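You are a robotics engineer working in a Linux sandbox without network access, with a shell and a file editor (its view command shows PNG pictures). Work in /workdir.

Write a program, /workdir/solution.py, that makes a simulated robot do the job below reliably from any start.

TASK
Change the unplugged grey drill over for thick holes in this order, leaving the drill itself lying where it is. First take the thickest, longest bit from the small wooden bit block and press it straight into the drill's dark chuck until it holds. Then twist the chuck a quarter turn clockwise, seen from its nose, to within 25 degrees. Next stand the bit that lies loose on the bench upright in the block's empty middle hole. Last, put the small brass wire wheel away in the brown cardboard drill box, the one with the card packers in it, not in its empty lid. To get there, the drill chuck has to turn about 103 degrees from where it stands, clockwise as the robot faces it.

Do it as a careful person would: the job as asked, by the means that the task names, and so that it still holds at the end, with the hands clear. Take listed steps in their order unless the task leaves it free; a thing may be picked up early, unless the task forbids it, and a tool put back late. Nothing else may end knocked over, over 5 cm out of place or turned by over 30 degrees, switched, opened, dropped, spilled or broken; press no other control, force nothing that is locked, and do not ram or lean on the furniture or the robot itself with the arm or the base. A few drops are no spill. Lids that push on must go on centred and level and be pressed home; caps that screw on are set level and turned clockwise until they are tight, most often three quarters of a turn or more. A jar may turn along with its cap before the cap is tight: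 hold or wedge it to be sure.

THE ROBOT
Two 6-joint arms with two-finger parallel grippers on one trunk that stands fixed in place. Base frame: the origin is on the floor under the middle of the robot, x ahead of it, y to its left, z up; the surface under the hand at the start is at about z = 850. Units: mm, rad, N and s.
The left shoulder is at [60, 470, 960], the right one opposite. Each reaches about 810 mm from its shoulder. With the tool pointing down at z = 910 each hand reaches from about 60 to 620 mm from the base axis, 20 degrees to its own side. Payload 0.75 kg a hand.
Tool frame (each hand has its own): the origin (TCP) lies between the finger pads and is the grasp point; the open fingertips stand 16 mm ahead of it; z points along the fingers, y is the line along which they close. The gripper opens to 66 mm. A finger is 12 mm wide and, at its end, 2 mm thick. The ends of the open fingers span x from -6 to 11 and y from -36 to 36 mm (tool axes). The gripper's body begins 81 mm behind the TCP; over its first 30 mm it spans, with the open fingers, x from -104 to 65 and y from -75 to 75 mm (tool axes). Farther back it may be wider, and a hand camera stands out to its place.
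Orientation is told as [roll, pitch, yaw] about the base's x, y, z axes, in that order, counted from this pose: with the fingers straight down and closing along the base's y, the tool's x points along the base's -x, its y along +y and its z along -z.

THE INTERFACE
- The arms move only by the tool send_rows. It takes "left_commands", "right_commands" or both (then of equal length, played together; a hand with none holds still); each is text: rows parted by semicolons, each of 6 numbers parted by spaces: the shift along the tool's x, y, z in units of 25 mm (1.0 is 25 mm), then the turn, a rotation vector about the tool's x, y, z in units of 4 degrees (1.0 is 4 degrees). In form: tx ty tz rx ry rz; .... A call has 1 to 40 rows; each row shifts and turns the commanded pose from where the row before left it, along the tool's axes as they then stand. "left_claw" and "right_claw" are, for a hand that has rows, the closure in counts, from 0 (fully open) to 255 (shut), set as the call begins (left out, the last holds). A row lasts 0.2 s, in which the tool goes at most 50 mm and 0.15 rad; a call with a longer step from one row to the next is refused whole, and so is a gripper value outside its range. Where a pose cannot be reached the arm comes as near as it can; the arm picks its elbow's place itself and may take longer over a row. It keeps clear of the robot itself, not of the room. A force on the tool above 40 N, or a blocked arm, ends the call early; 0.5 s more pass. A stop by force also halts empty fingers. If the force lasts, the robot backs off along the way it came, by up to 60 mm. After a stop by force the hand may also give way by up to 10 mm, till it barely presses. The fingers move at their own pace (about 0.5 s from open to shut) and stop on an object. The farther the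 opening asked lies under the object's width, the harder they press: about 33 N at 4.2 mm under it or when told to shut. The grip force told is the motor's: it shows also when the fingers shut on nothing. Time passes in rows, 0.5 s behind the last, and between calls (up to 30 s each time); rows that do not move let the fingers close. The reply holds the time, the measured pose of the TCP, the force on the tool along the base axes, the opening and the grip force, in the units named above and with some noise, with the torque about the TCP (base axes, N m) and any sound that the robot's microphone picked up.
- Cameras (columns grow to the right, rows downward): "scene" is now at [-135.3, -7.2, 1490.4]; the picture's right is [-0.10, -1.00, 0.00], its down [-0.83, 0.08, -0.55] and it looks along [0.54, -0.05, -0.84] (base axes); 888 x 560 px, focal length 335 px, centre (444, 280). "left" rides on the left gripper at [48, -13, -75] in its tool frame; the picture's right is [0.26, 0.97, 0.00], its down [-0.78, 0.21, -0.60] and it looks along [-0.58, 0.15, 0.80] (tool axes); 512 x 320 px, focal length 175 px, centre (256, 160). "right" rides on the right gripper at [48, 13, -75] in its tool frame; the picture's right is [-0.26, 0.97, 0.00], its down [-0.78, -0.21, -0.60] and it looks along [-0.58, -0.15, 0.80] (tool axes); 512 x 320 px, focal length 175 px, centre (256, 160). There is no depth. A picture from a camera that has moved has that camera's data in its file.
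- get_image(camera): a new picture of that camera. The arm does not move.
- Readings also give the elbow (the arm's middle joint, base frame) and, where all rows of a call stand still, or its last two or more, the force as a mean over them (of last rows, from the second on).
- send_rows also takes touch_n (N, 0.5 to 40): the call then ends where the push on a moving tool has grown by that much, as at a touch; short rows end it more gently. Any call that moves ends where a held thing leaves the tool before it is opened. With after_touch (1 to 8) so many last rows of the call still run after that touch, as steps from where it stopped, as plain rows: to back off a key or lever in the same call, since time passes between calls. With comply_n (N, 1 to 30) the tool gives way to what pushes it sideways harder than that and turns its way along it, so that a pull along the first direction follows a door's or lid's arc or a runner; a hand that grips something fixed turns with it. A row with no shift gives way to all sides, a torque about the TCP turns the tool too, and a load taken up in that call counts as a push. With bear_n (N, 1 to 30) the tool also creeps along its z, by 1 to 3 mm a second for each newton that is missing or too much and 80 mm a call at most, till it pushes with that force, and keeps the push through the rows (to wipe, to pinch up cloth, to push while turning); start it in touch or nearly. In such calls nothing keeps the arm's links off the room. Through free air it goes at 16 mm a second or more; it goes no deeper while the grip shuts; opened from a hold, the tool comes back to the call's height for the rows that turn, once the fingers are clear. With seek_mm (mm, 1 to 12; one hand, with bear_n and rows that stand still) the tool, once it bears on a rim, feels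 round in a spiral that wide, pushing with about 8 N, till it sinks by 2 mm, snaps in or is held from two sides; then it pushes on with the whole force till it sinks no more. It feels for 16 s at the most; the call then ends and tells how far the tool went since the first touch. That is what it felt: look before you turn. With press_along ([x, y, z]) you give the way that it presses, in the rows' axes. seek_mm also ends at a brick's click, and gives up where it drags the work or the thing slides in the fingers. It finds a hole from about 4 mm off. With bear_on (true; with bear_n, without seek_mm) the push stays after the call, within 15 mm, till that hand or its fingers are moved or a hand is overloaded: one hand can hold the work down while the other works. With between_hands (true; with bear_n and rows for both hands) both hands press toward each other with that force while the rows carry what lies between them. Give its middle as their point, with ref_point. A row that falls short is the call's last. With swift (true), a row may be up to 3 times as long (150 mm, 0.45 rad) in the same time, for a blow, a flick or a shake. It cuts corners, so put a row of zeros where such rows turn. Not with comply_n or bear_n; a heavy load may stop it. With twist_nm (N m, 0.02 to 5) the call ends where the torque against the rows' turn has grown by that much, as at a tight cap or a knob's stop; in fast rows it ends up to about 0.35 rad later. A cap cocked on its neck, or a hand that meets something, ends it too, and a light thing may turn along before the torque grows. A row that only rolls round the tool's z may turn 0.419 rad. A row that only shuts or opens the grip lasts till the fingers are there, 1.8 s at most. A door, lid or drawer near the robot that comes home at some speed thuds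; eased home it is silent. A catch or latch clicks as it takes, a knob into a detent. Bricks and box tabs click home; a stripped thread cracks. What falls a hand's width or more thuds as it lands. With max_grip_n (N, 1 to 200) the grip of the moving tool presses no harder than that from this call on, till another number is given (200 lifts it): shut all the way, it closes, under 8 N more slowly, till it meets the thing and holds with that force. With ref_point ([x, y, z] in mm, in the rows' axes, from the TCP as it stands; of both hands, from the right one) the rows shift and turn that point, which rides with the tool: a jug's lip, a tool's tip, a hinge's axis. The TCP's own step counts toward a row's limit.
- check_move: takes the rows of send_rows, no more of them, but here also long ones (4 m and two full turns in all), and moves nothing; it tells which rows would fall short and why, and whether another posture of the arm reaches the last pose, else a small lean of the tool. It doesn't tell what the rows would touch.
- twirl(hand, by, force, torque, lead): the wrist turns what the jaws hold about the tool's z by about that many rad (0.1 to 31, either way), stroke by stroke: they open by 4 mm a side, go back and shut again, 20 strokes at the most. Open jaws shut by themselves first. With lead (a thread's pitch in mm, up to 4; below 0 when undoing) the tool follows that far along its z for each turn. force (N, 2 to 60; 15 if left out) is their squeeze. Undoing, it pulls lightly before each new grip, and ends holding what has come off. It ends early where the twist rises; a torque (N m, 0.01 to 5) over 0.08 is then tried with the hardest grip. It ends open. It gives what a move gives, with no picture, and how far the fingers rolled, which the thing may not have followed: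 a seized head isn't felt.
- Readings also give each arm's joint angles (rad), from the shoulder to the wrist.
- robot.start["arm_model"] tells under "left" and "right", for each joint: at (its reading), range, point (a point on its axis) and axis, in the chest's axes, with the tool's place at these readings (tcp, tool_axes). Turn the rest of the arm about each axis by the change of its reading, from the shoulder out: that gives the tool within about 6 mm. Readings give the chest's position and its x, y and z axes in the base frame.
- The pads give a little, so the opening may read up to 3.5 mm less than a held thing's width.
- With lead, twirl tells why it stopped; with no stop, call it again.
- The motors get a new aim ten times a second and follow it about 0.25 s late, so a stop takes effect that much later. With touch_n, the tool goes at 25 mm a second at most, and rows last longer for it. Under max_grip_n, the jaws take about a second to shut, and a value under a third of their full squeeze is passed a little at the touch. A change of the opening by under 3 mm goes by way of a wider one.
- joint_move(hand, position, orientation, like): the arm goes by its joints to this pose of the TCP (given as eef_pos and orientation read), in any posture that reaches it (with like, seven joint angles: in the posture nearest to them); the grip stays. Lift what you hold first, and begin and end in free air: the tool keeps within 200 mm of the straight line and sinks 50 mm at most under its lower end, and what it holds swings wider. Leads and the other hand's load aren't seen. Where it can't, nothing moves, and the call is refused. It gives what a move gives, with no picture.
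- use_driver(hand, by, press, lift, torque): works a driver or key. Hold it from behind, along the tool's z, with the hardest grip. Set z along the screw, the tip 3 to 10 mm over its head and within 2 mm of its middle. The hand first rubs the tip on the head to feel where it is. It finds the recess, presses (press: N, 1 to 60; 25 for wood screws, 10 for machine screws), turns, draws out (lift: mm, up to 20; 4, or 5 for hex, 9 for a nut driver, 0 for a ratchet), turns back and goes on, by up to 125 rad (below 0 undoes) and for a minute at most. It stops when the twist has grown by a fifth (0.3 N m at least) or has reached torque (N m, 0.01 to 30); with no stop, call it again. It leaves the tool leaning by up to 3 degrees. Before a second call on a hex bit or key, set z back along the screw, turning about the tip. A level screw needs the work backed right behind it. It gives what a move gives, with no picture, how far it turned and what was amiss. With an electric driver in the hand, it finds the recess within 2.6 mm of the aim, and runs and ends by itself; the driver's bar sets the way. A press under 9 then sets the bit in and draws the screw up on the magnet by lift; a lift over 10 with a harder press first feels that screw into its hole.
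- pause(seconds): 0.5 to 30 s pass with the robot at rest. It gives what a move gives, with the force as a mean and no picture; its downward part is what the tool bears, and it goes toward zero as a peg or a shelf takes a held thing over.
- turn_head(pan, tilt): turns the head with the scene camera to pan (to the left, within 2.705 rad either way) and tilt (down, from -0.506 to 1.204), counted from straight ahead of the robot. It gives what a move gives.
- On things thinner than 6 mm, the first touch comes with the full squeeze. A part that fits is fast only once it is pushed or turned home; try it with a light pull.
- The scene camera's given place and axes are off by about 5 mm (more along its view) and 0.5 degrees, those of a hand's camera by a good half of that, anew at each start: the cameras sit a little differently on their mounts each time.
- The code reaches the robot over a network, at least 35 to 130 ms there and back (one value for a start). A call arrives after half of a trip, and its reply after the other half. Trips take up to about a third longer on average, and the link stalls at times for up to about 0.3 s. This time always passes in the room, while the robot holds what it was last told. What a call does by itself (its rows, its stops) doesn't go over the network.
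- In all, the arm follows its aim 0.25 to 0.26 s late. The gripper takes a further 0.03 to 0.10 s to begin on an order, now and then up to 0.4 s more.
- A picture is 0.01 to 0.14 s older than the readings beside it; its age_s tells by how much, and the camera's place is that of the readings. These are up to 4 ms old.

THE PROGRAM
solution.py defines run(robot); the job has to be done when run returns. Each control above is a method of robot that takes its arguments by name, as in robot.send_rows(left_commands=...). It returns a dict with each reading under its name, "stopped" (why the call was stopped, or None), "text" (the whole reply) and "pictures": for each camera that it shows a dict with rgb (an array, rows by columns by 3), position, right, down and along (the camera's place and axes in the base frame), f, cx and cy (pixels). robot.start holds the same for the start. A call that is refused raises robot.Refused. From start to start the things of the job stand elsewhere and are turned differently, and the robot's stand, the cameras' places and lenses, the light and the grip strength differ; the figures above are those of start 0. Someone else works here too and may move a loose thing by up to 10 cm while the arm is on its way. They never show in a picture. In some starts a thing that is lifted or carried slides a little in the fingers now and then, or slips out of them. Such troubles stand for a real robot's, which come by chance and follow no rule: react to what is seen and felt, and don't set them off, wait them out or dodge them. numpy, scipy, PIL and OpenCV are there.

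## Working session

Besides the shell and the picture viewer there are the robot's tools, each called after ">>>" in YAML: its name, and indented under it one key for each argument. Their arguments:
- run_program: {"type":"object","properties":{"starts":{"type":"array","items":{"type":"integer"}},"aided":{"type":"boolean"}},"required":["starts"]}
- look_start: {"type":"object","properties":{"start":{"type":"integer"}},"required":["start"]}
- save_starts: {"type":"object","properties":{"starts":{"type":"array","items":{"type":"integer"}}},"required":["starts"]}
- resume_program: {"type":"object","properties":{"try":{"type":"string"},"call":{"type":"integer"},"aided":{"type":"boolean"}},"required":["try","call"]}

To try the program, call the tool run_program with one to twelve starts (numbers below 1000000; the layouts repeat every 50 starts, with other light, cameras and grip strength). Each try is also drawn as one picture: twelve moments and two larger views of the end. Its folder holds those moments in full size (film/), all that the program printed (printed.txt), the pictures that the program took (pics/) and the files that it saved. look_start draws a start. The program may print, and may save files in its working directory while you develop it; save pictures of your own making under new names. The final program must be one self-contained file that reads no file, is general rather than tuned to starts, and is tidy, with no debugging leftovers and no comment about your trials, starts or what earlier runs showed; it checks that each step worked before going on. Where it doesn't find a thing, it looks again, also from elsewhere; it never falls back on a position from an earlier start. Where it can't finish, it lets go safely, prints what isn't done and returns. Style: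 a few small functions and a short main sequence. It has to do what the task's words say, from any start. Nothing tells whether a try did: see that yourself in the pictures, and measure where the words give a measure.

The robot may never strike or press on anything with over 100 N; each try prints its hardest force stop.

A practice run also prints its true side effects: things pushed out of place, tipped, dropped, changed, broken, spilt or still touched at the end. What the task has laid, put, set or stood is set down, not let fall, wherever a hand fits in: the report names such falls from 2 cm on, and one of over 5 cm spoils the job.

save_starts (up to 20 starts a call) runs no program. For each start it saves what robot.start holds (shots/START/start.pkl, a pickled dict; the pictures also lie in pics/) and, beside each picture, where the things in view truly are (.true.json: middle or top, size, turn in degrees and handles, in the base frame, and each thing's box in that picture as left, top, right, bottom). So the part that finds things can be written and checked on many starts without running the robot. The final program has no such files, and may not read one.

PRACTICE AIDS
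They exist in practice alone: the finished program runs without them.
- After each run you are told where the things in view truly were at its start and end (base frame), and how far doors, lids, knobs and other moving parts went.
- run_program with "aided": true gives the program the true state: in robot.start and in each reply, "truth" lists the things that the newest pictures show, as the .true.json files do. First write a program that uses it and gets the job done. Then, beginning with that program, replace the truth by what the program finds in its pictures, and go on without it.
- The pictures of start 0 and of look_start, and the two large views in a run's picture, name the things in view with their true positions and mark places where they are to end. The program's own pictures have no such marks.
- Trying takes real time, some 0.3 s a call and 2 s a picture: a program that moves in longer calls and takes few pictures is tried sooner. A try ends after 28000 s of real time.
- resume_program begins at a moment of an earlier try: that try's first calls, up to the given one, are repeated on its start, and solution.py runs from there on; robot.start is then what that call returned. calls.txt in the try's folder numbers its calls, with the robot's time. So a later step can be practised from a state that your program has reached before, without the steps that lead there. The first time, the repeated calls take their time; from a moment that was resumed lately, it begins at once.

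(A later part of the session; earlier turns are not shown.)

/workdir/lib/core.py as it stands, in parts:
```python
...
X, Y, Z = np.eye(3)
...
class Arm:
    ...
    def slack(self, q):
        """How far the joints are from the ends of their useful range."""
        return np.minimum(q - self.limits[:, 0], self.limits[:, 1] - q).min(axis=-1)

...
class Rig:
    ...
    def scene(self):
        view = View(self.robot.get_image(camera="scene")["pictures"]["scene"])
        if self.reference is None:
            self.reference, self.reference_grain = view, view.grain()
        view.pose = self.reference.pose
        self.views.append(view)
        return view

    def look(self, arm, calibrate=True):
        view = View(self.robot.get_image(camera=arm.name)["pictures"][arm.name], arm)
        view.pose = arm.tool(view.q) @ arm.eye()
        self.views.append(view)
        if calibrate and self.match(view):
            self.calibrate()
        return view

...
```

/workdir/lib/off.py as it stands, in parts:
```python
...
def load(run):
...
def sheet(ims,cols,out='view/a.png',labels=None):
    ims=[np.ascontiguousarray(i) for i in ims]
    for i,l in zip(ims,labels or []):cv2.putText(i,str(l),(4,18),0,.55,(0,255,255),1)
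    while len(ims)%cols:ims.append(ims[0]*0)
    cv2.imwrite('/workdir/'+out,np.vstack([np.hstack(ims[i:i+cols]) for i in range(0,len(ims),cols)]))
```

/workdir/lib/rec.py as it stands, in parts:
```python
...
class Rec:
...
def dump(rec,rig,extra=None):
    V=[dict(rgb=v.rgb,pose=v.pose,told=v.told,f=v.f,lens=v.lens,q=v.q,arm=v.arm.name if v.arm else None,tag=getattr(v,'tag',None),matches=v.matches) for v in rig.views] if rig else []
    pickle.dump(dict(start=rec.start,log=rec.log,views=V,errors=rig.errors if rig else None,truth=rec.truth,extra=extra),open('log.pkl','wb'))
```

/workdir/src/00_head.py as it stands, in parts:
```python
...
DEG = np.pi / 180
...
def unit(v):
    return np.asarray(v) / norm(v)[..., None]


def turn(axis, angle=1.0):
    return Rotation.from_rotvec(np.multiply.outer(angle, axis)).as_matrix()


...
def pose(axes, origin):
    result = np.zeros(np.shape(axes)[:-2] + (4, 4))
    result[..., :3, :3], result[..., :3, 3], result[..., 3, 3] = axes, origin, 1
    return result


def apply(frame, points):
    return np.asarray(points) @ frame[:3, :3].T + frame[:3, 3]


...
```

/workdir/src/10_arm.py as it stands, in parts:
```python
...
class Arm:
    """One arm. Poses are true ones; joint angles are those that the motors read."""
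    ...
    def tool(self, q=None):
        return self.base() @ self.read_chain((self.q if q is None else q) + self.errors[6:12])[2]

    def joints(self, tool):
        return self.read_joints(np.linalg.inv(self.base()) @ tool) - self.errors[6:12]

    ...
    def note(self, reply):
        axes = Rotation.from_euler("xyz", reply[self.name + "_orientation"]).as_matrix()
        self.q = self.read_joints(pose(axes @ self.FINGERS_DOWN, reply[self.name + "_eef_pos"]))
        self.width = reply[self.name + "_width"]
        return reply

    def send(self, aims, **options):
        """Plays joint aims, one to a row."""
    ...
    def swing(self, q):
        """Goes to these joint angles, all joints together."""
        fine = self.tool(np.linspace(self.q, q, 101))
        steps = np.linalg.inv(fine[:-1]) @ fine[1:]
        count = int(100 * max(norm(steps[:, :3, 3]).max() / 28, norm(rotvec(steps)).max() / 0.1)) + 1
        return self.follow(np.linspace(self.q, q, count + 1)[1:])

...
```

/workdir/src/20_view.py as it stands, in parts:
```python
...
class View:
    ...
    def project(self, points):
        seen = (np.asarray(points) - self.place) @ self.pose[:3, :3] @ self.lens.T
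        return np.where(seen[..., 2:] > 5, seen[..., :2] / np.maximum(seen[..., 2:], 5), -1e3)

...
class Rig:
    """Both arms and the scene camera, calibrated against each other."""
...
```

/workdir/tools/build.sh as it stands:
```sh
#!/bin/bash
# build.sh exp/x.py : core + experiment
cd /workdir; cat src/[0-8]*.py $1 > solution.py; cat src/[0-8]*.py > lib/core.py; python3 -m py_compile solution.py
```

View /workdir/view/a.png

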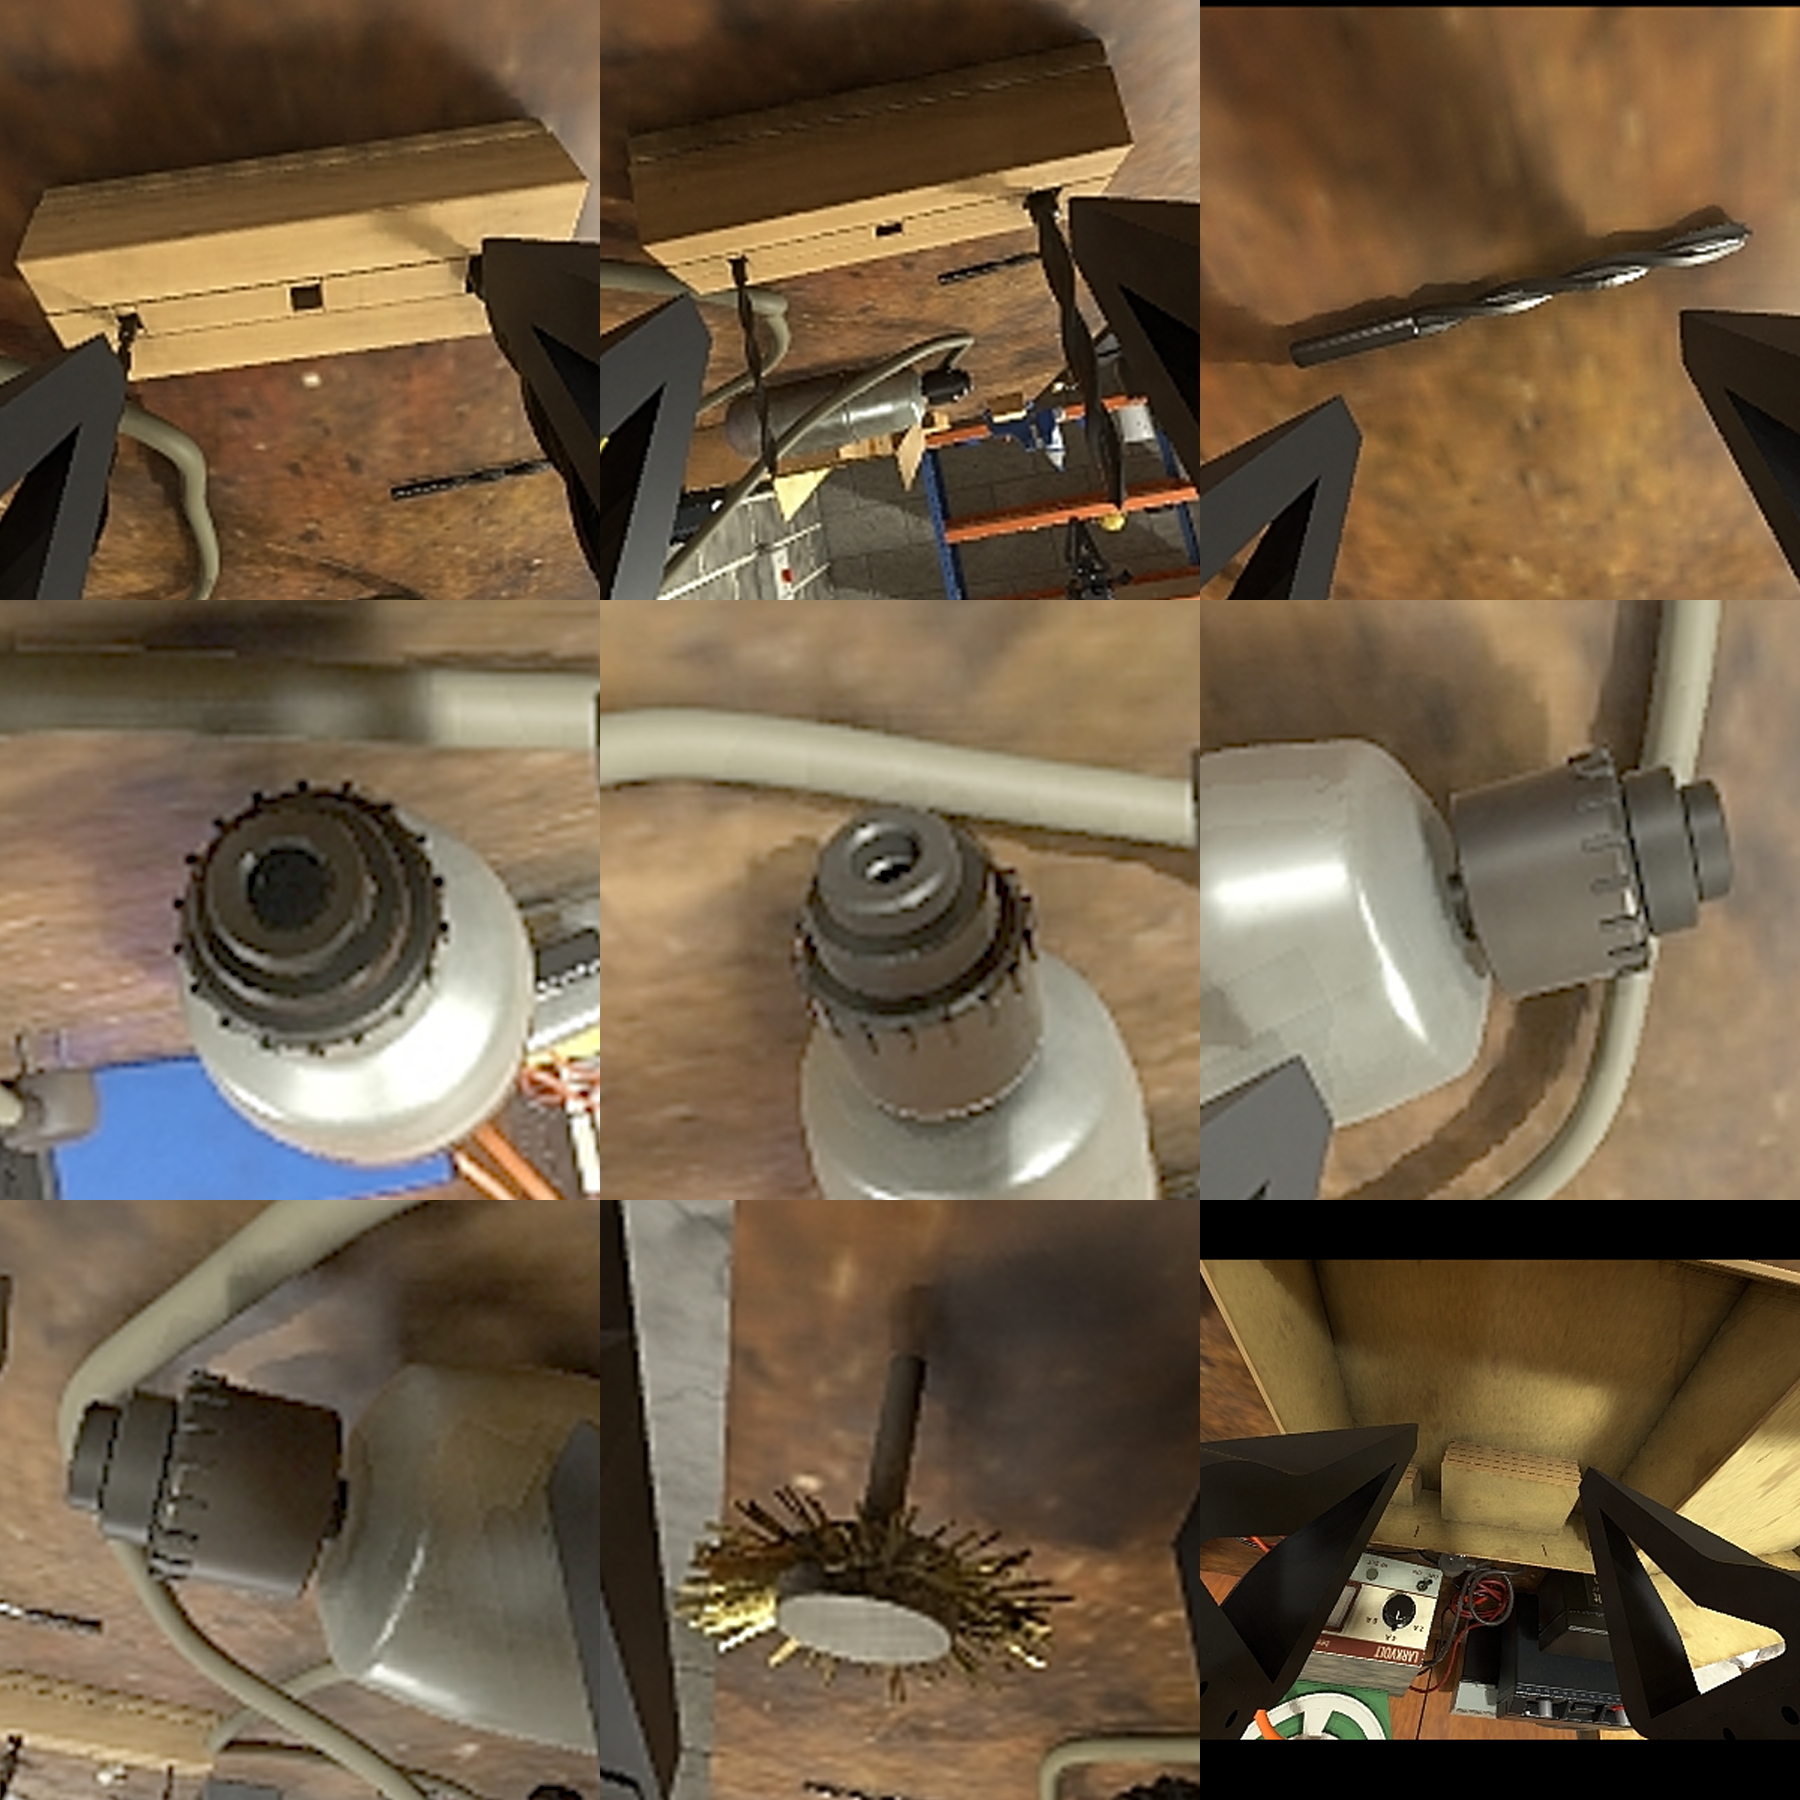

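View /workdir/view/b.png

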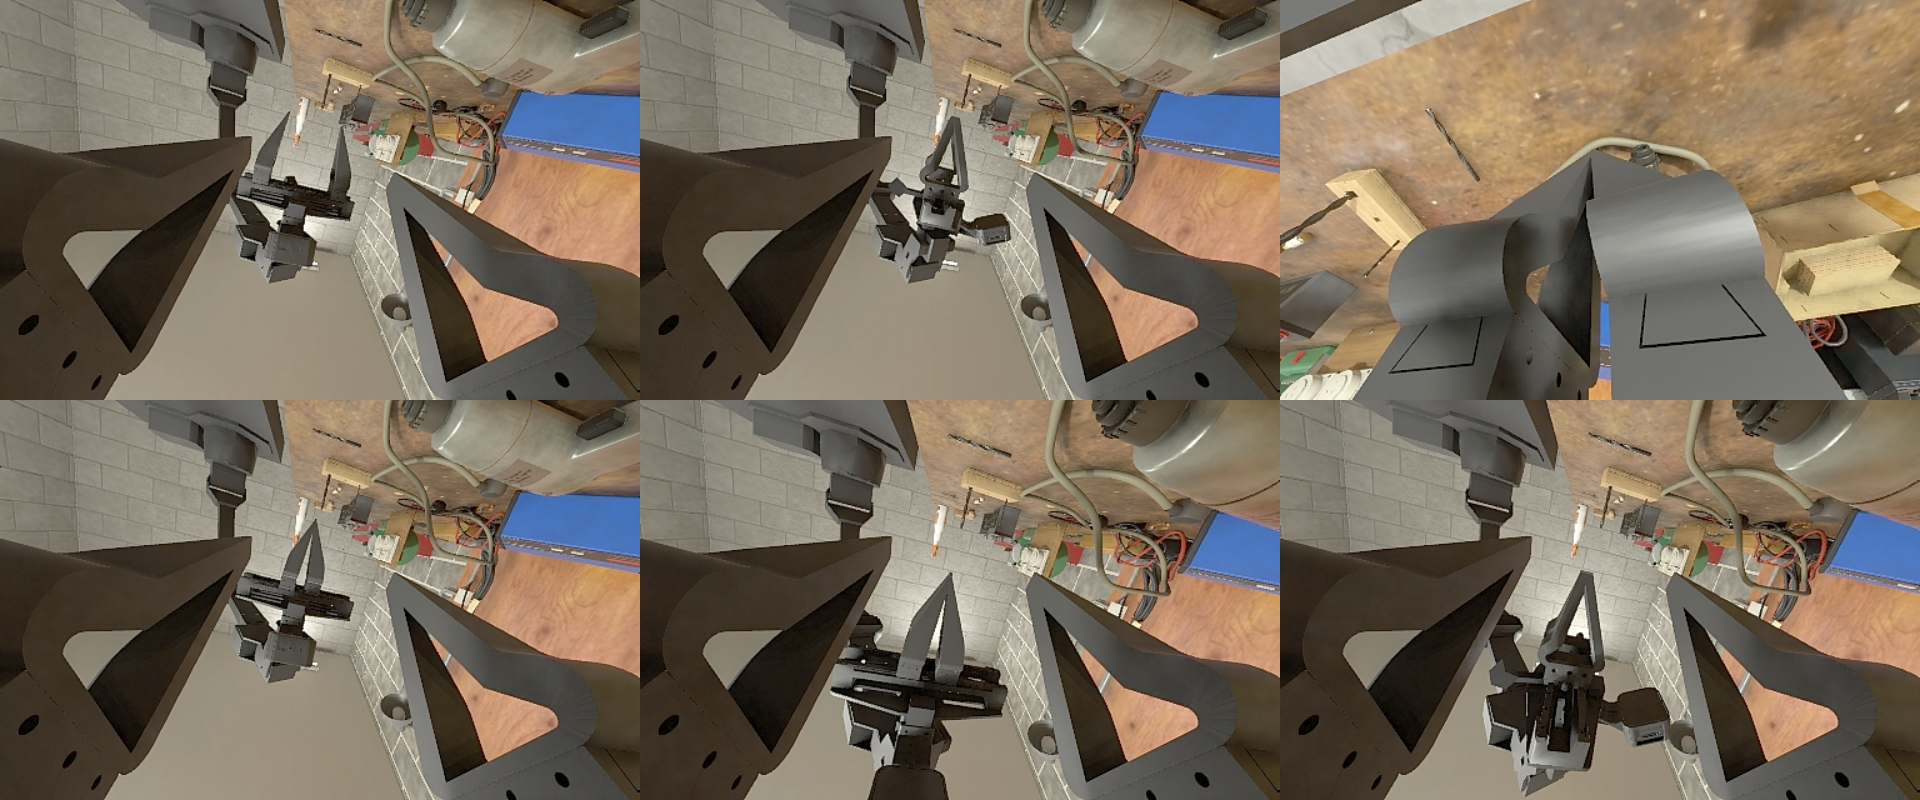

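```bash
cd /workdir; cat >> lib/off.py <<'E'
def rect(v,o,ex,ey,xr,yr,s,gamma=.55,grid=10):
    xs=np.arange(xr[0],xr[1],1/s);ys=np.arange(yr[0],yr[1],1/s)
    P=np.array(o)+xs[None,:,None]*ex+ys[:,None,None]*ey
    uv=v.project(P).astype(np.float32)
    im=cv2.remap(v.rgb,uv[...,0],uv[...,1],cv2.INTER_CUBIC)
    im=np.ascontiguousarray((255*(im/255.)**gamma).astype(np.uint8)[...,::-1]);g=im.copy()
    if grid:
      for x in range(int(np.ceil(xr[0]/grid))*grid,xr[1],grid):cv2.line(g,(int((x-xr[0])*s),0),(int((x-xr[0])*s),9999),(0,255,0) if x else (0,0,255))
      for y in range(int(np.ceil(yr[0]/grid))*grid,yr[1],grid):cv2.line(g,(0,int((y-yr[0])*s)),(9999,int((y-yr[0])*s)),(0,255,0) if y else (0,0,255))
    return cv2.addWeighted(im,.6,g,.4,0)
E
python3 - <<'E'
import sys;sys.path.insert(0,'/workdir/lib')
from off import *
rig,D=load('009_start2');V=rig.views
A,B=D['extra']
sheet([rect(V[-2],A[:3,3],A[:3,1],A[:3,2],(-120,120),(-220,20),2.5,grid=20),rect(V[-1],B[:3,3],B[:3,0],B[:3,2],(-130,110),(-220,20),2.5,grid=20),
rect(V[-2],A[:3,3],A[:3,1],A[:3,2],(-40,40),(-60,20),7.5),
rect(V[-1],B[:3,3],B[:3,0],B[:3,2],(-40,40),(-60,20),7.5),
rect(V[19],[360,-19,883],X,Y,(-10,90),(-50,50),6),
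rect(V[20],[360,-19,883],X,unit(np.cross(X,V[20].place-[360,-19,883])),(-10,90),(-50,50),6)],3)
v=V[16];T=rig.right.tool(v.q)
sheet([rect(v,apply(T,[0,y,0]),T[:3,0],T[:3,2],(-25,25),(-25,25),10,grid=5) for y in(-33,33)],2,'view/b.png')
E
```

```text
(no output)
```

View /workdir/view/a.png

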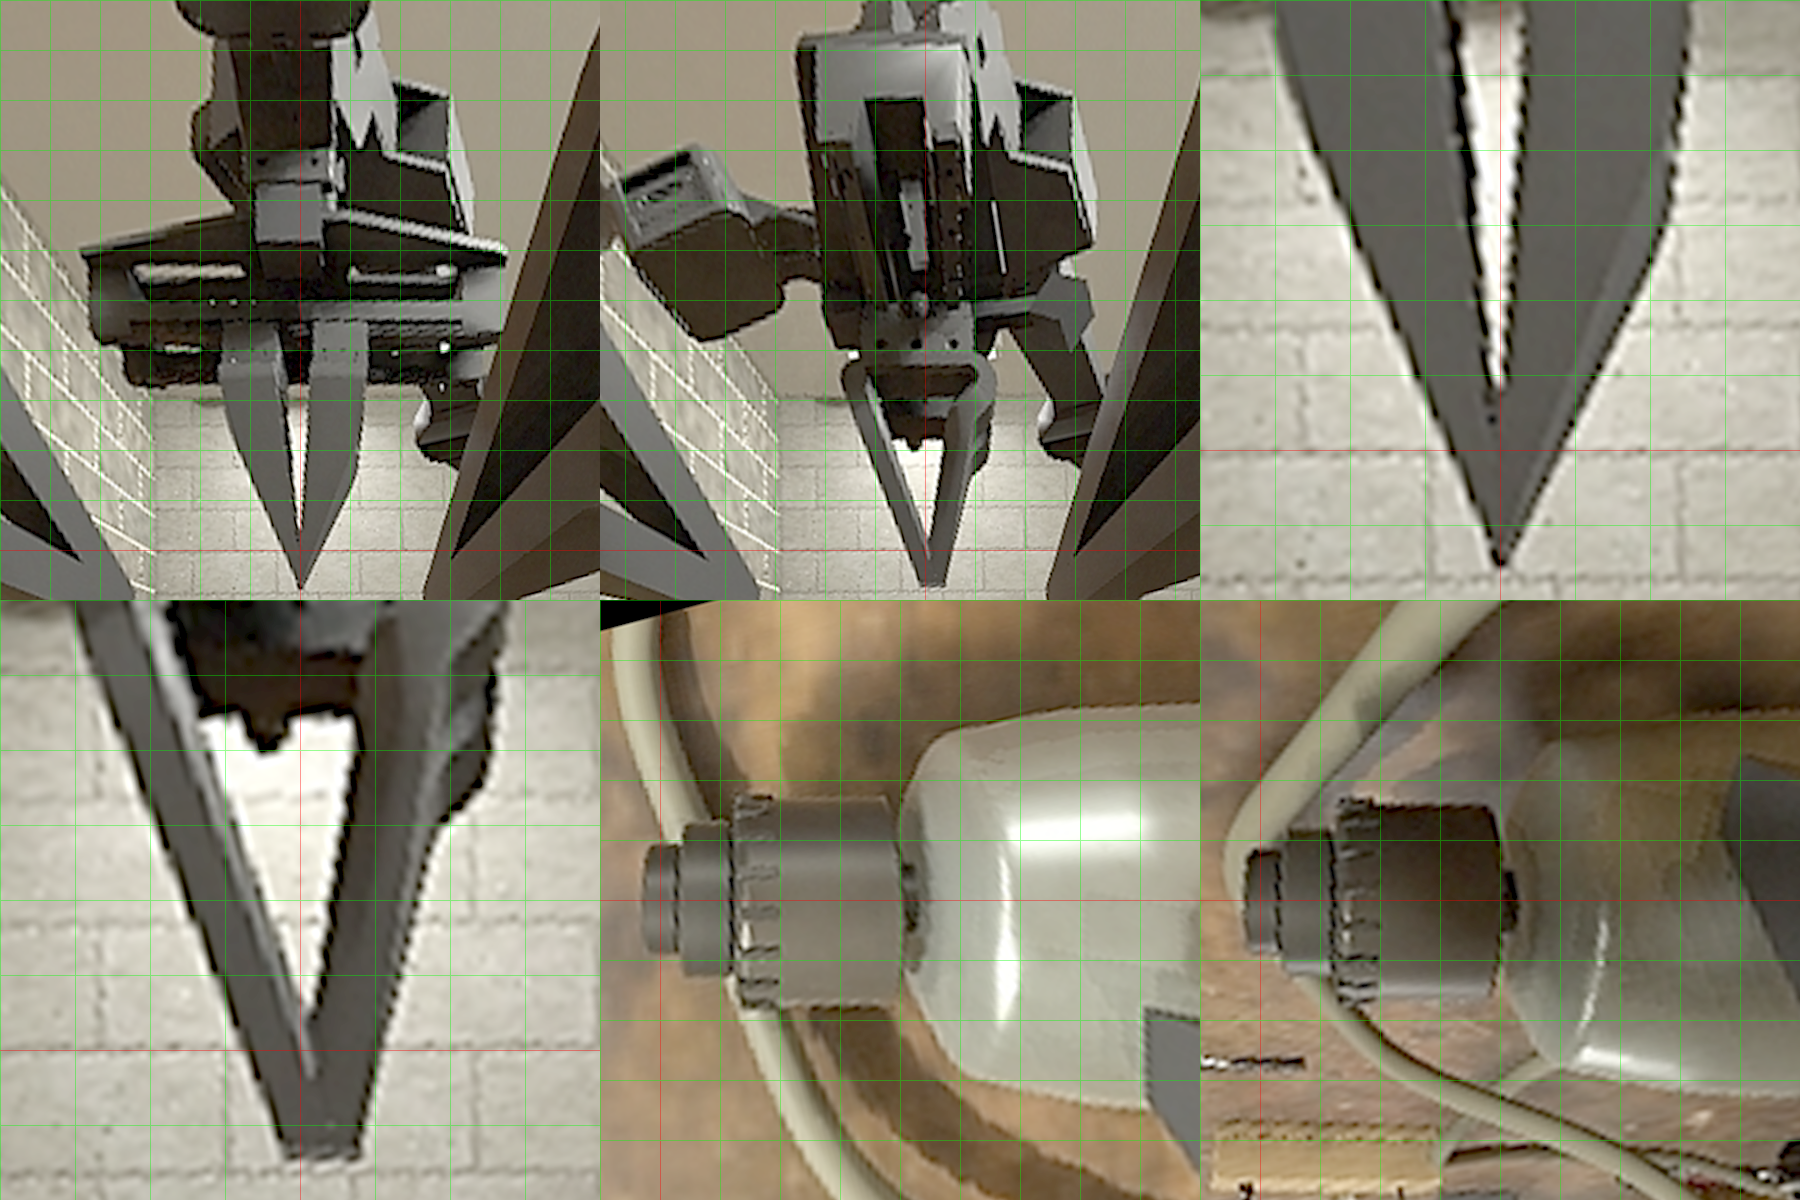

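View /workdir/view/b.png

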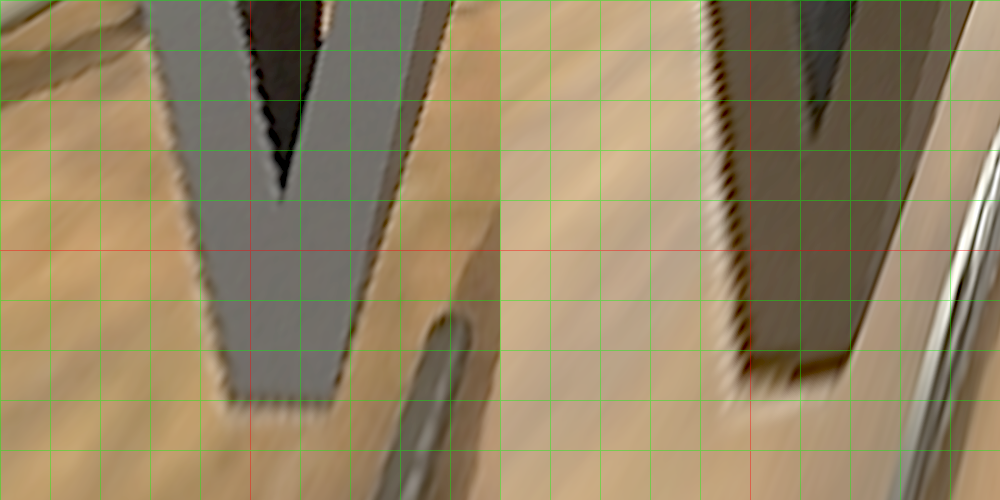

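```bash
cd /workdir; cat > exp/e2.py <<'E'
import sys;sys.path.insert(0,'/workdir/lib')
from rec import *
def P(p,yaw=0,pitch=0,roll=0): return pose(turn(Z,yaw*DEG)@turn(Y,pitch*DEG)@turn(X,roll*DEG)@Arm.FINGERS_DOWN,np.array(p,float))
def run(robot):
    sys.stdout=open('out.txt','w',buffering=1)
    np.set_printoptions(precision=1)
    rec=Rec(robot);rig=Rig(rec);L,R=rig.left,rig.right
    R.swing(R.joints(P([420,-470,1080])));q0=R.aim.copy();p0=R.tool(q0)[:3,3]
    def jm(q):
        T=R.tool(q);R.note(rec.joint_move(hand='right',position=list(T[:3,3]),orientation=list(Rotation.from_matrix(T[:3,:3]@Arm.FINGERS_DOWN).as_euler('xyz'))));R.aim=q.copy()
    for d in (.005,.012,.04):
        o=[];e=np.array([d,0,0,0,0,0])
        for i in range(16):
            R.send([q0+e,q0+e,q0]);o.append([*(R.tool()[:3,3]-p0),*rec.last['right_force']])
        print(d);print(np.array(o).T[[0,1,2,3,5]])
    o=[]
    for i in range(12):
        jm(q0+e);jm(q0);o.append([*(R.tool()[:3,3]-p0),*rec.last['right_force']])
    print('jm');print(np.array(o).T[[0,1,2,3,5]])
    o=[]
    for i in range(10):
        R.send([q0+e*k/40 for k in [*range(1,16),*range(14,-1,-1)]]);o.append([*(R.tool()[:3,3]-p0),*rec.last['right_force']])
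    print('many small');print(np.array(o).T[[0,1,2,3,5]])
E
tools/build.sh exp/e2.py
```

```text
(no output)
```

>>> run_program:
  starts: [2]
  aided: true

```text
start 2: the program ran to its end; ended at 148 s after 83 calls; force stops 0; side effects: none; picture: runs/010_start2/film.png
truly, at the start (base frame, mm): drill chuck nose middle [367.0, -19.0, 883.0], turned 89.0 degrees; drill chuck middle [387.0, -19.0, 883.0], turned to 1.2 degrees (shut 0.0, open 360.0); medium drill bit middle [316.0, -230.0, 853.0], turned -90.0 degrees; bit block slot top [370.0, -375.0, 857.0], turned 172.0 degrees; wire wheel middle [249.0, 142.0, 874.0], turned 158.0 degrees; cardboard drill box top [619.0, 260.0, 853.0], turned -85.0 degrees; thick drill bit middle [328.0, -369.0, 911.0], turned 172.0 degrees; thin drill bit middle [412.0, -381.0, 899.0], turned 172.0 degrees; drill bit block middle [370.0, -375.0, 865.0], turned 172.0 degrees; electric drill middle [494.0, 14.0, 877.0], turned -1.0 degrees; grey drill cord middle [541.0, -216.0, 896.0]; drill trigger middle [525.0, 26.0, 874.0], slid to -0.0 (shut 0.0, open 7.0); drill plug middle [584.0, -150.0, 871.0], turned -90.0 degrees; wood chip middle [543.0, -445.0, 852.0], turned -120.0 degrees
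truly, at the end (base frame, mm): drill chuck nose middle [367.0, -19.0, 883.0], turned 89.0 degrees; drill chuck middle [387.0, -19.0, 883.0], turned to 1.2 degrees (shut 0.0, open 360.0); medium drill bit middle [316.0, -230.0, 853.0], turned -90.0 degrees; bit block slot top [370.0, -375.0, 857.0], turned 172.0 degrees; wire wheel middle [249.0, 142.0, 874.0], turned 158.0 degrees; cardboard drill box top [619.0, 260.0, 853.0], turned -85.0 degrees; thin drill bit middle [412.0, -381.0, 899.0], turned 172.0 degrees; thick drill bit middle [328.0, -369.0, 911.0], turned 172.0 degrees; drill bit block middle [370.0, -375.0, 865.0], turned 172.0 degrees; cartridge fuse middle [384.0, -570.0, 857.0], turned -80.0 degrees; wood chip middle [543.0, -445.0, 852.0], turned -120.0 degrees; inner bench outlet switch middle [625.0, -645.0, 1033.0], turned to 0.0 degrees (shut 0.0, open 48.0); cartridge fuse middle [384.0, -645.0, 857.0], turned -105.0 degrees; gate battery middle [495.0, -690.0, 897.0], turned -87.0 degrees; electric drill middle [494.0, 14.0, 877.0], turned -1.0 degrees; blue charger plug middle [644.0, -409.0, 867.0], turned 134.0 degrees
truly, parts that move: drill chuck turns from 0 (shut) to 360 (open) degrees: 1.2 at the start, 1.2 to 1.2 on the way, 1.2 at the end; drill trigger slides from 0 (shut) to 7 (open) mm: -0 at the start, -0 to -0 on the way, -0 at the end; inner bench outlet switch turns from 0 (shut) to 48 (open) degrees: 0 at the start, 0 to 0 on the way, 0 at the end
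```

```bash
cd /workdir; cat runs/010_start2/out.txt
```

```text
0.005
[[ 3.6  3.4  3.1  3.   2.9  2.8  2.7  2.8  2.7  2.6  2.6  2.4  2.3  2.4  2.4  2.4]
 [ 0.1 -0.4 -0.5 -0.5  0.  -0.4 -0.5 -0.4 -0.2  0.  -0.4 -0.3 -0.6 -0.6 -0.6 -0.6]
 [-7.5 -7.5 -8.9 -8.9 -8.8 -8.6 -8.5 -8.4 -8.2 -8.1 -8.  -7.6 -7.4 -7.1 -7.  -6.9]
 [15.1  9.9 15.8 11.7  9.8 10.  13.9  9.2  8.5 12.4  6.6 12.3 -0.7  3.2  2.6  6.8]
 [ 6.6  2.   6.2  1.3  0.4  0.2  4.6  0.1 -0.8  3.1 -0.8  1.9 -5.5 -0.8 -1.6  1.5]]
0.012
[[ 2.9  2.9  2.8  2.1  2.2  2.5  2.   1.7  1.2  2.   1.9  1.8  1.8  1.8  1.8  1.8]
 [-0.4 -0.2  0.4 -0.4 -1.3 -0.1  0.  -1.  -0.8 -0.8  0.  -0.2  1.6  1.1  0.3 -0.4]
 [-6.8 -6.7 -6.9 -6.8 -6.4 -6.3 -6.1 -5.7 -5.3 -5.  -4.9 -4.8 -4.9 -4.8 -4.4 -4.5]
 [ 4.7  4.1  9.1 -0.2  9.   4.   0.4 -4.   2.3  3.9  4.4  7.5  2.7  2.   1.4  6.4]
 [-1.1 -0.9  2.1 -4.8  4.7 -0.9 -4.8 -8.  -0.6 -1.3 -1.   2.2 -1.  -1.4 -1.   3.5]]
0.04
[[ 1.9  2.2  2.4  2.4  2.4  2.3  2.1  2.3  2.4  2.   3.1  3.1  3.   2.9  3.   3.1]
 [ 0.5  0.   0.8  1.   1.2  1.4  1.7  0.   0.8  0.5 -1.2  0.5 -0.2  1.3  1.2  1.2]
 [-4.7 -4.6 -4.6 -4.5 -4.4 -4.2 -4.6 -4.2 -3.9 -3.8 -4.  -4.  -3.8 -3.9 -3.8 -3.4]
 [ 7.1  4.   6.9  1.4  5.4  9.5  2.1 -3.8 -3.1  1.7  3.9  3.  -0.8 -6.1  0.1 -2.4]
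 [ 2.5  2.8  3.8 -0.9  3.7  5.3 -0.5 -4.4 -4.2 -1.3  3.   1.8 -2.1 -5.2 -2.1 -2.6]]
jm
[[ 1.3  1.1  0.9  0.9  0.9  0.9  0.9  0.9  0.8  0.8  0.8  0.8]
 [ 1.4  1.   1.5  1.4  1.3  1.6  1.   1.6  1.4  1.4  1.3  1.4]
 [-5.5 -5.8 -5.7 -5.8 -6.  -6.  -5.9 -5.9 -5.9 -6.  -6.  -5.8]
 [-3.5  3.   2.2  2.6  2.4  2.3  3.   2.9  2.6  3.3  3.3  2.2]
 [-3.3  2.3  1.8  1.2  1.4  2.1  1.8  1.8  3.   1.9  2.7  2.6]]
many small
[[ 0.8  0.6  0.7  0.6  0.5  0.6  0.6  0.7  0.6  0.7]
 [ 1.   1.5  1.2  1.6  1.9  0.8  0.9  1.2  0.8  0.5]
 [-5.9 -6.3 -6.  -6.  -6.3 -6.2 -6.2 -5.6 -6.  -5.8]
 [-2.8 -5.7  6.6 -1.8 -0.2  1.7 -1.9 -4.2 -1.9 -2.6]
 [-2.  -5.1  6.1 -2.1 -2.   2.1 -1.1 -3.6 -1.4 -1.1]]
```

```bash
cd /workdir; cat > exp/e3.py <<'E'
import sys;sys.path.insert(0,'/workdir/lib')
from rec import *
def P(p,yaw=0,pitch=0,roll=0): return pose(turn(Z,yaw*DEG)@turn(Y,pitch*DEG)@turn(X,roll*DEG)@Arm.FINGERS_DOWN,np.array(p,float))
def run(robot):
    sys.stdout=open('out.txt','w',buffering=1)
    np.set_printoptions(precision=1)
    rec=Rec(robot);rig=Rig(rec);L,R=rig.left,rig.right
    off=np.array(robot.start['arm_model']['right']['at'])[[0,1,3,4,5,6]]-R.q;print(off*1000)
    R.swing(R.joints(P([330,-200,1080],20,-20)));q0=R.aim.copy();p0=R.tool(q0)[:3,3]
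    def jm(q,like):
        T=R.tool(q);k=dict(like=list(np.insert(q+off,2,0))) if like else {}
        R.note(rec.joint_move(hand='right',position=list(T[:3,3]),orientation=list(Rotation.from_matrix(T[:3,:3]@Arm.FINGERS_DOWN).as_euler('xyz')),**k));R.aim=q.copy()
    jm(q0,0);rec.pause(seconds=20)
    out=[]
    for like in (0,1):
      for j in (0,1,4):
        o=[]
        for d in [1]*22+[-1]*14:
            q=R.aim.copy();q[j]+=d*[.0005,.002,.001,0,.001][j];jm(q,like);o.append([R.tool(q)[:3,3],R.tool()[:3,3]])
        out.append(np.array(o))
    im=np.full((800,1500,3),255,np.uint8)
    for k,o in enumerate(out):
        C,Pp=o[:,0],o[:,1];u=unit(C[20]-C[0]);v=unit(np.cross(u,[.3,.1,1]));w=np.cross(u,v)
        sc=250/np.abs((C-C[0])@u).max();ox,oy=20+500*(k%3),330+400*(k//3)
        for mm in range(-1,int(300/sc)):cv2.line(im,(ox,int(oy-mm*sc)),(ox+460,int(oy-mm*sc)),(220,220,220))
        for y,col in (((C-C[0])@u,(0,0,0)),((Pp-Pp[0])@u,(0,0,255)),((Pp-Pp[0])@v,(0,160,0)),((Pp-Pp[0])@w,(255,0,0))):
            pts=np.c_[ox+np.arange(len(y))*12,oy-y*sc].astype(np.int32);cv2.polylines(im,[pts],False,col)
            for p in pts:cv2.circle(im,tuple(int(a) for a in p),2,col,-1)
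    cv2.imwrite('/workdir/view/a.png',im);pickle.dump(out,open('o.pkl','wb'))
E
tools/build.sh exp/e3.py
```

```text
(no output)
```

>>> run_program:
  starts: [2]
  aided: true

```text
start 2: the program ran to its end; ended at 198 s after 219 calls; force stops 0; side effects: none; picture: runs/011_start2/film.png
truly, at the start (base frame, mm): drill chuck nose middle [367.0, -19.0, 883.0], turned 89.0 degrees; drill chuck middle [387.0, -19.0, 883.0], turned to 1.2 degrees (shut 0.0, open 360.0); medium drill bit middle [316.0, -230.0, 853.0], turned -90.0 degrees; bit block slot top [370.0, -375.0, 857.0], turned 172.0 degrees; wire wheel middle [249.0, 142.0, 874.0], turned 158.0 degrees; cardboard drill box top [619.0, 260.0, 853.0], turned -85.0 degrees; thick drill bit middle [328.0, -369.0, 911.0], turned 172.0 degrees; thin drill bit middle [412.0, -381.0, 899.0], turned 172.0 degrees; drill bit block middle [370.0, -375.0, 865.0], turned 172.0 degrees; electric drill middle [494.0, 14.0, 877.0], turned -1.0 degrees; grey drill cord middle [541.0, -216.0, 896.0]; drill trigger middle [525.0, 26.0, 874.0], slid to -0.0 (shut 0.0, open 7.0); drill plug middle [584.0, -150.0, 871.0], turned -90.0 degrees; wood chip middle [543.0, -445.0, 852.0], turned -120.0 degrees
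truly, at the end (base frame, mm): drill chuck nose middle [367.0, -19.0, 883.0], turned 89.0 degrees; drill chuck middle [387.0, -19.0, 883.0], turned to 1.2 degrees (shut 0.0, open 360.0); medium drill bit middle [316.0, -230.0, 853.0], turned -90.0 degrees; bit block slot top [370.0, -375.0, 857.0], turned 172.0 degrees; wire wheel middle [249.0, 142.0, 874.0], turned 158.0 degrees; cardboard drill box top [619.0, 260.0, 853.0], turned -85.0 degrees; thick drill bit middle [328.0, -369.0, 911.0], turned 172.0 degrees; thin drill bit middle [412.0, -381.0, 899.0], turned 172.0 degrees; drill bit block middle [370.0, -375.0, 865.0], turned 172.0 degrees; grey drill cord middle [541.0, -216.0, 896.0]; electric drill middle [494.0, 14.0, 877.0], turned -1.0 degrees; drill plug middle [584.0, -150.0, 871.0], turned -90.0 degrees; drill trigger middle [525.0, 26.0, 874.0], slid to -0.0 (shut 0.0, open 7.0); wood chip middle [543.0, -445.0, 852.0], turned -120.0 degrees; cartridge fuse middle [384.0, -570.0, 857.0], turned -80.0 degrees; blue charger plug middle [644.0, -409.0, 867.0], turned 134.0 degrees
truly, parts that move: drill chuck turns from 0 (shut) to 360 (open) degrees: 1.2 at the start, 1.2 to 1.2 on the way, 1.2 at the end; drill trigger slides from 0 (shut) to 7 (open) mm: -0 at the start, -0 to -0 on the way, -0 at the end
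```

View /workdir/view/a.png

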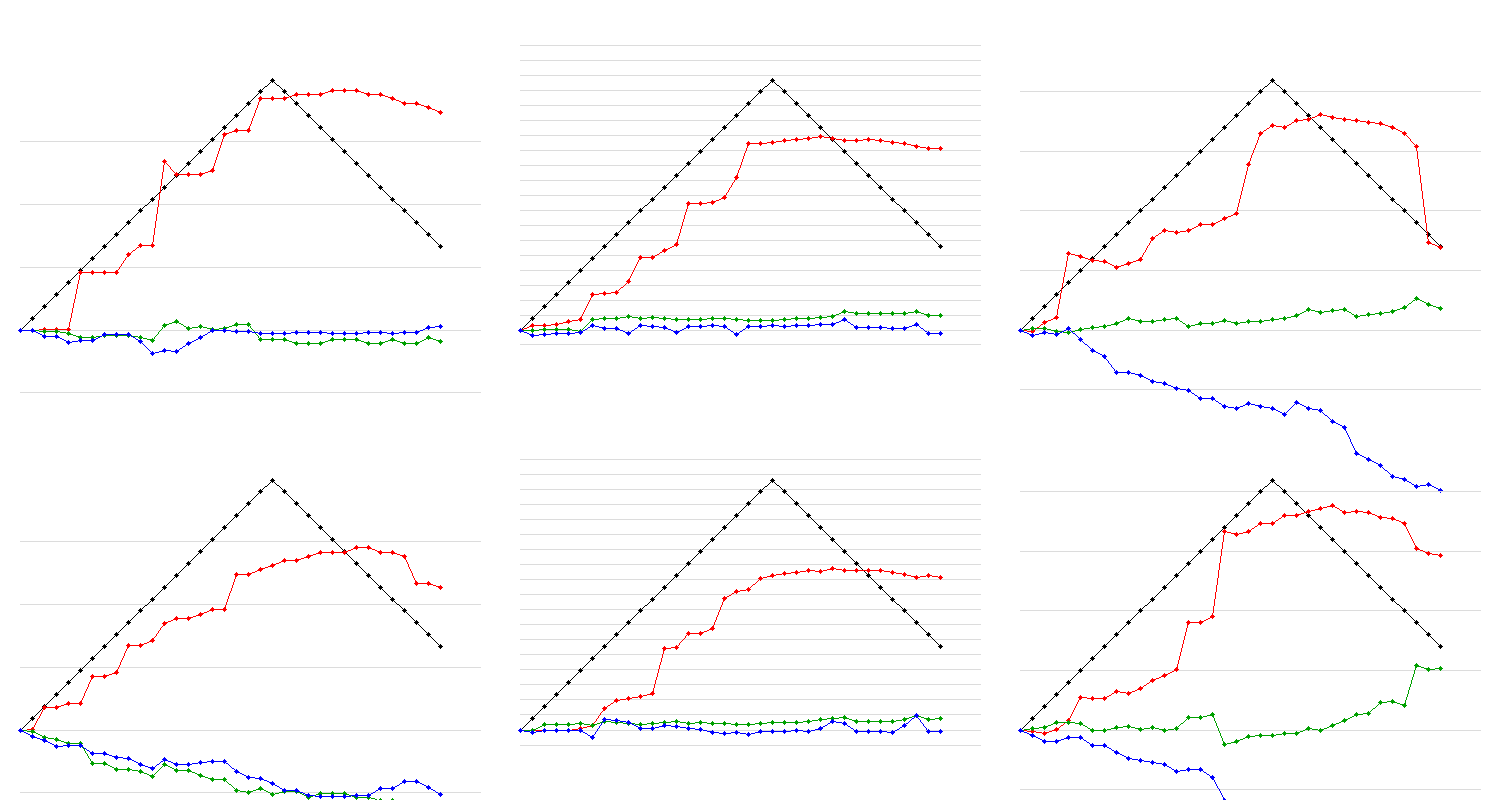

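```bash
cd /workdir
cat > exp/e4.py <<'E'
import sys;sys.path.insert(0,'/workdir/lib')
from rec import *
def P(p,yaw=0,pitch=0,roll=0): return pose(turn(Z,yaw*DEG)@turn(Y,pitch*DEG)@turn(X,roll*DEG)@Arm.FINGERS_DOWN,np.array(p,float))
def run(robot):
    sys.stdout=open('out.txt','w',buffering=1)
    rec=Rec(robot);rig=Rig(rec);L,R=rig.left,rig.right
    def go(a,T,look=True,cal=True):
        q=a.joints(T)
        if a.slack(q)<0: print('unreachable',T[:3,3],q);return
        a.swing(q);t=time.time()
        if look: v=rig.look(a,cal);print(len(rig.views)-1,a.name,T[:3,3],a.tool()[:3,3]-T[:3,3],v.matches and len(v.matches[0]),round(time.time()-t,1))
    go(L,P([250,450,1100]),0);go(R,P([250,-450,1100]),0)
    rec.turn_head(pan=0,tilt=0.9);rig.scene()
    for a,s in ((L,1),(R,-1)):
        for x,y,yaw,pitch,roll in [(330,400,0,20,0),(460,380,-60,0,20),(480,230,-170,20,0),(390,80,-150,15,0),(290,200,-110,-15,-15),(280,50,-30,-10,0),(330,250,30,0,-20)]:
            go(a,P([x,s*y,1075],s*yaw,pitch,s*roll))
        go(a,P([250,s*450,1100]),0)
    dump(rec,rig)
E
tools/build.sh exp/e4.py
```

```text
(no output)
```

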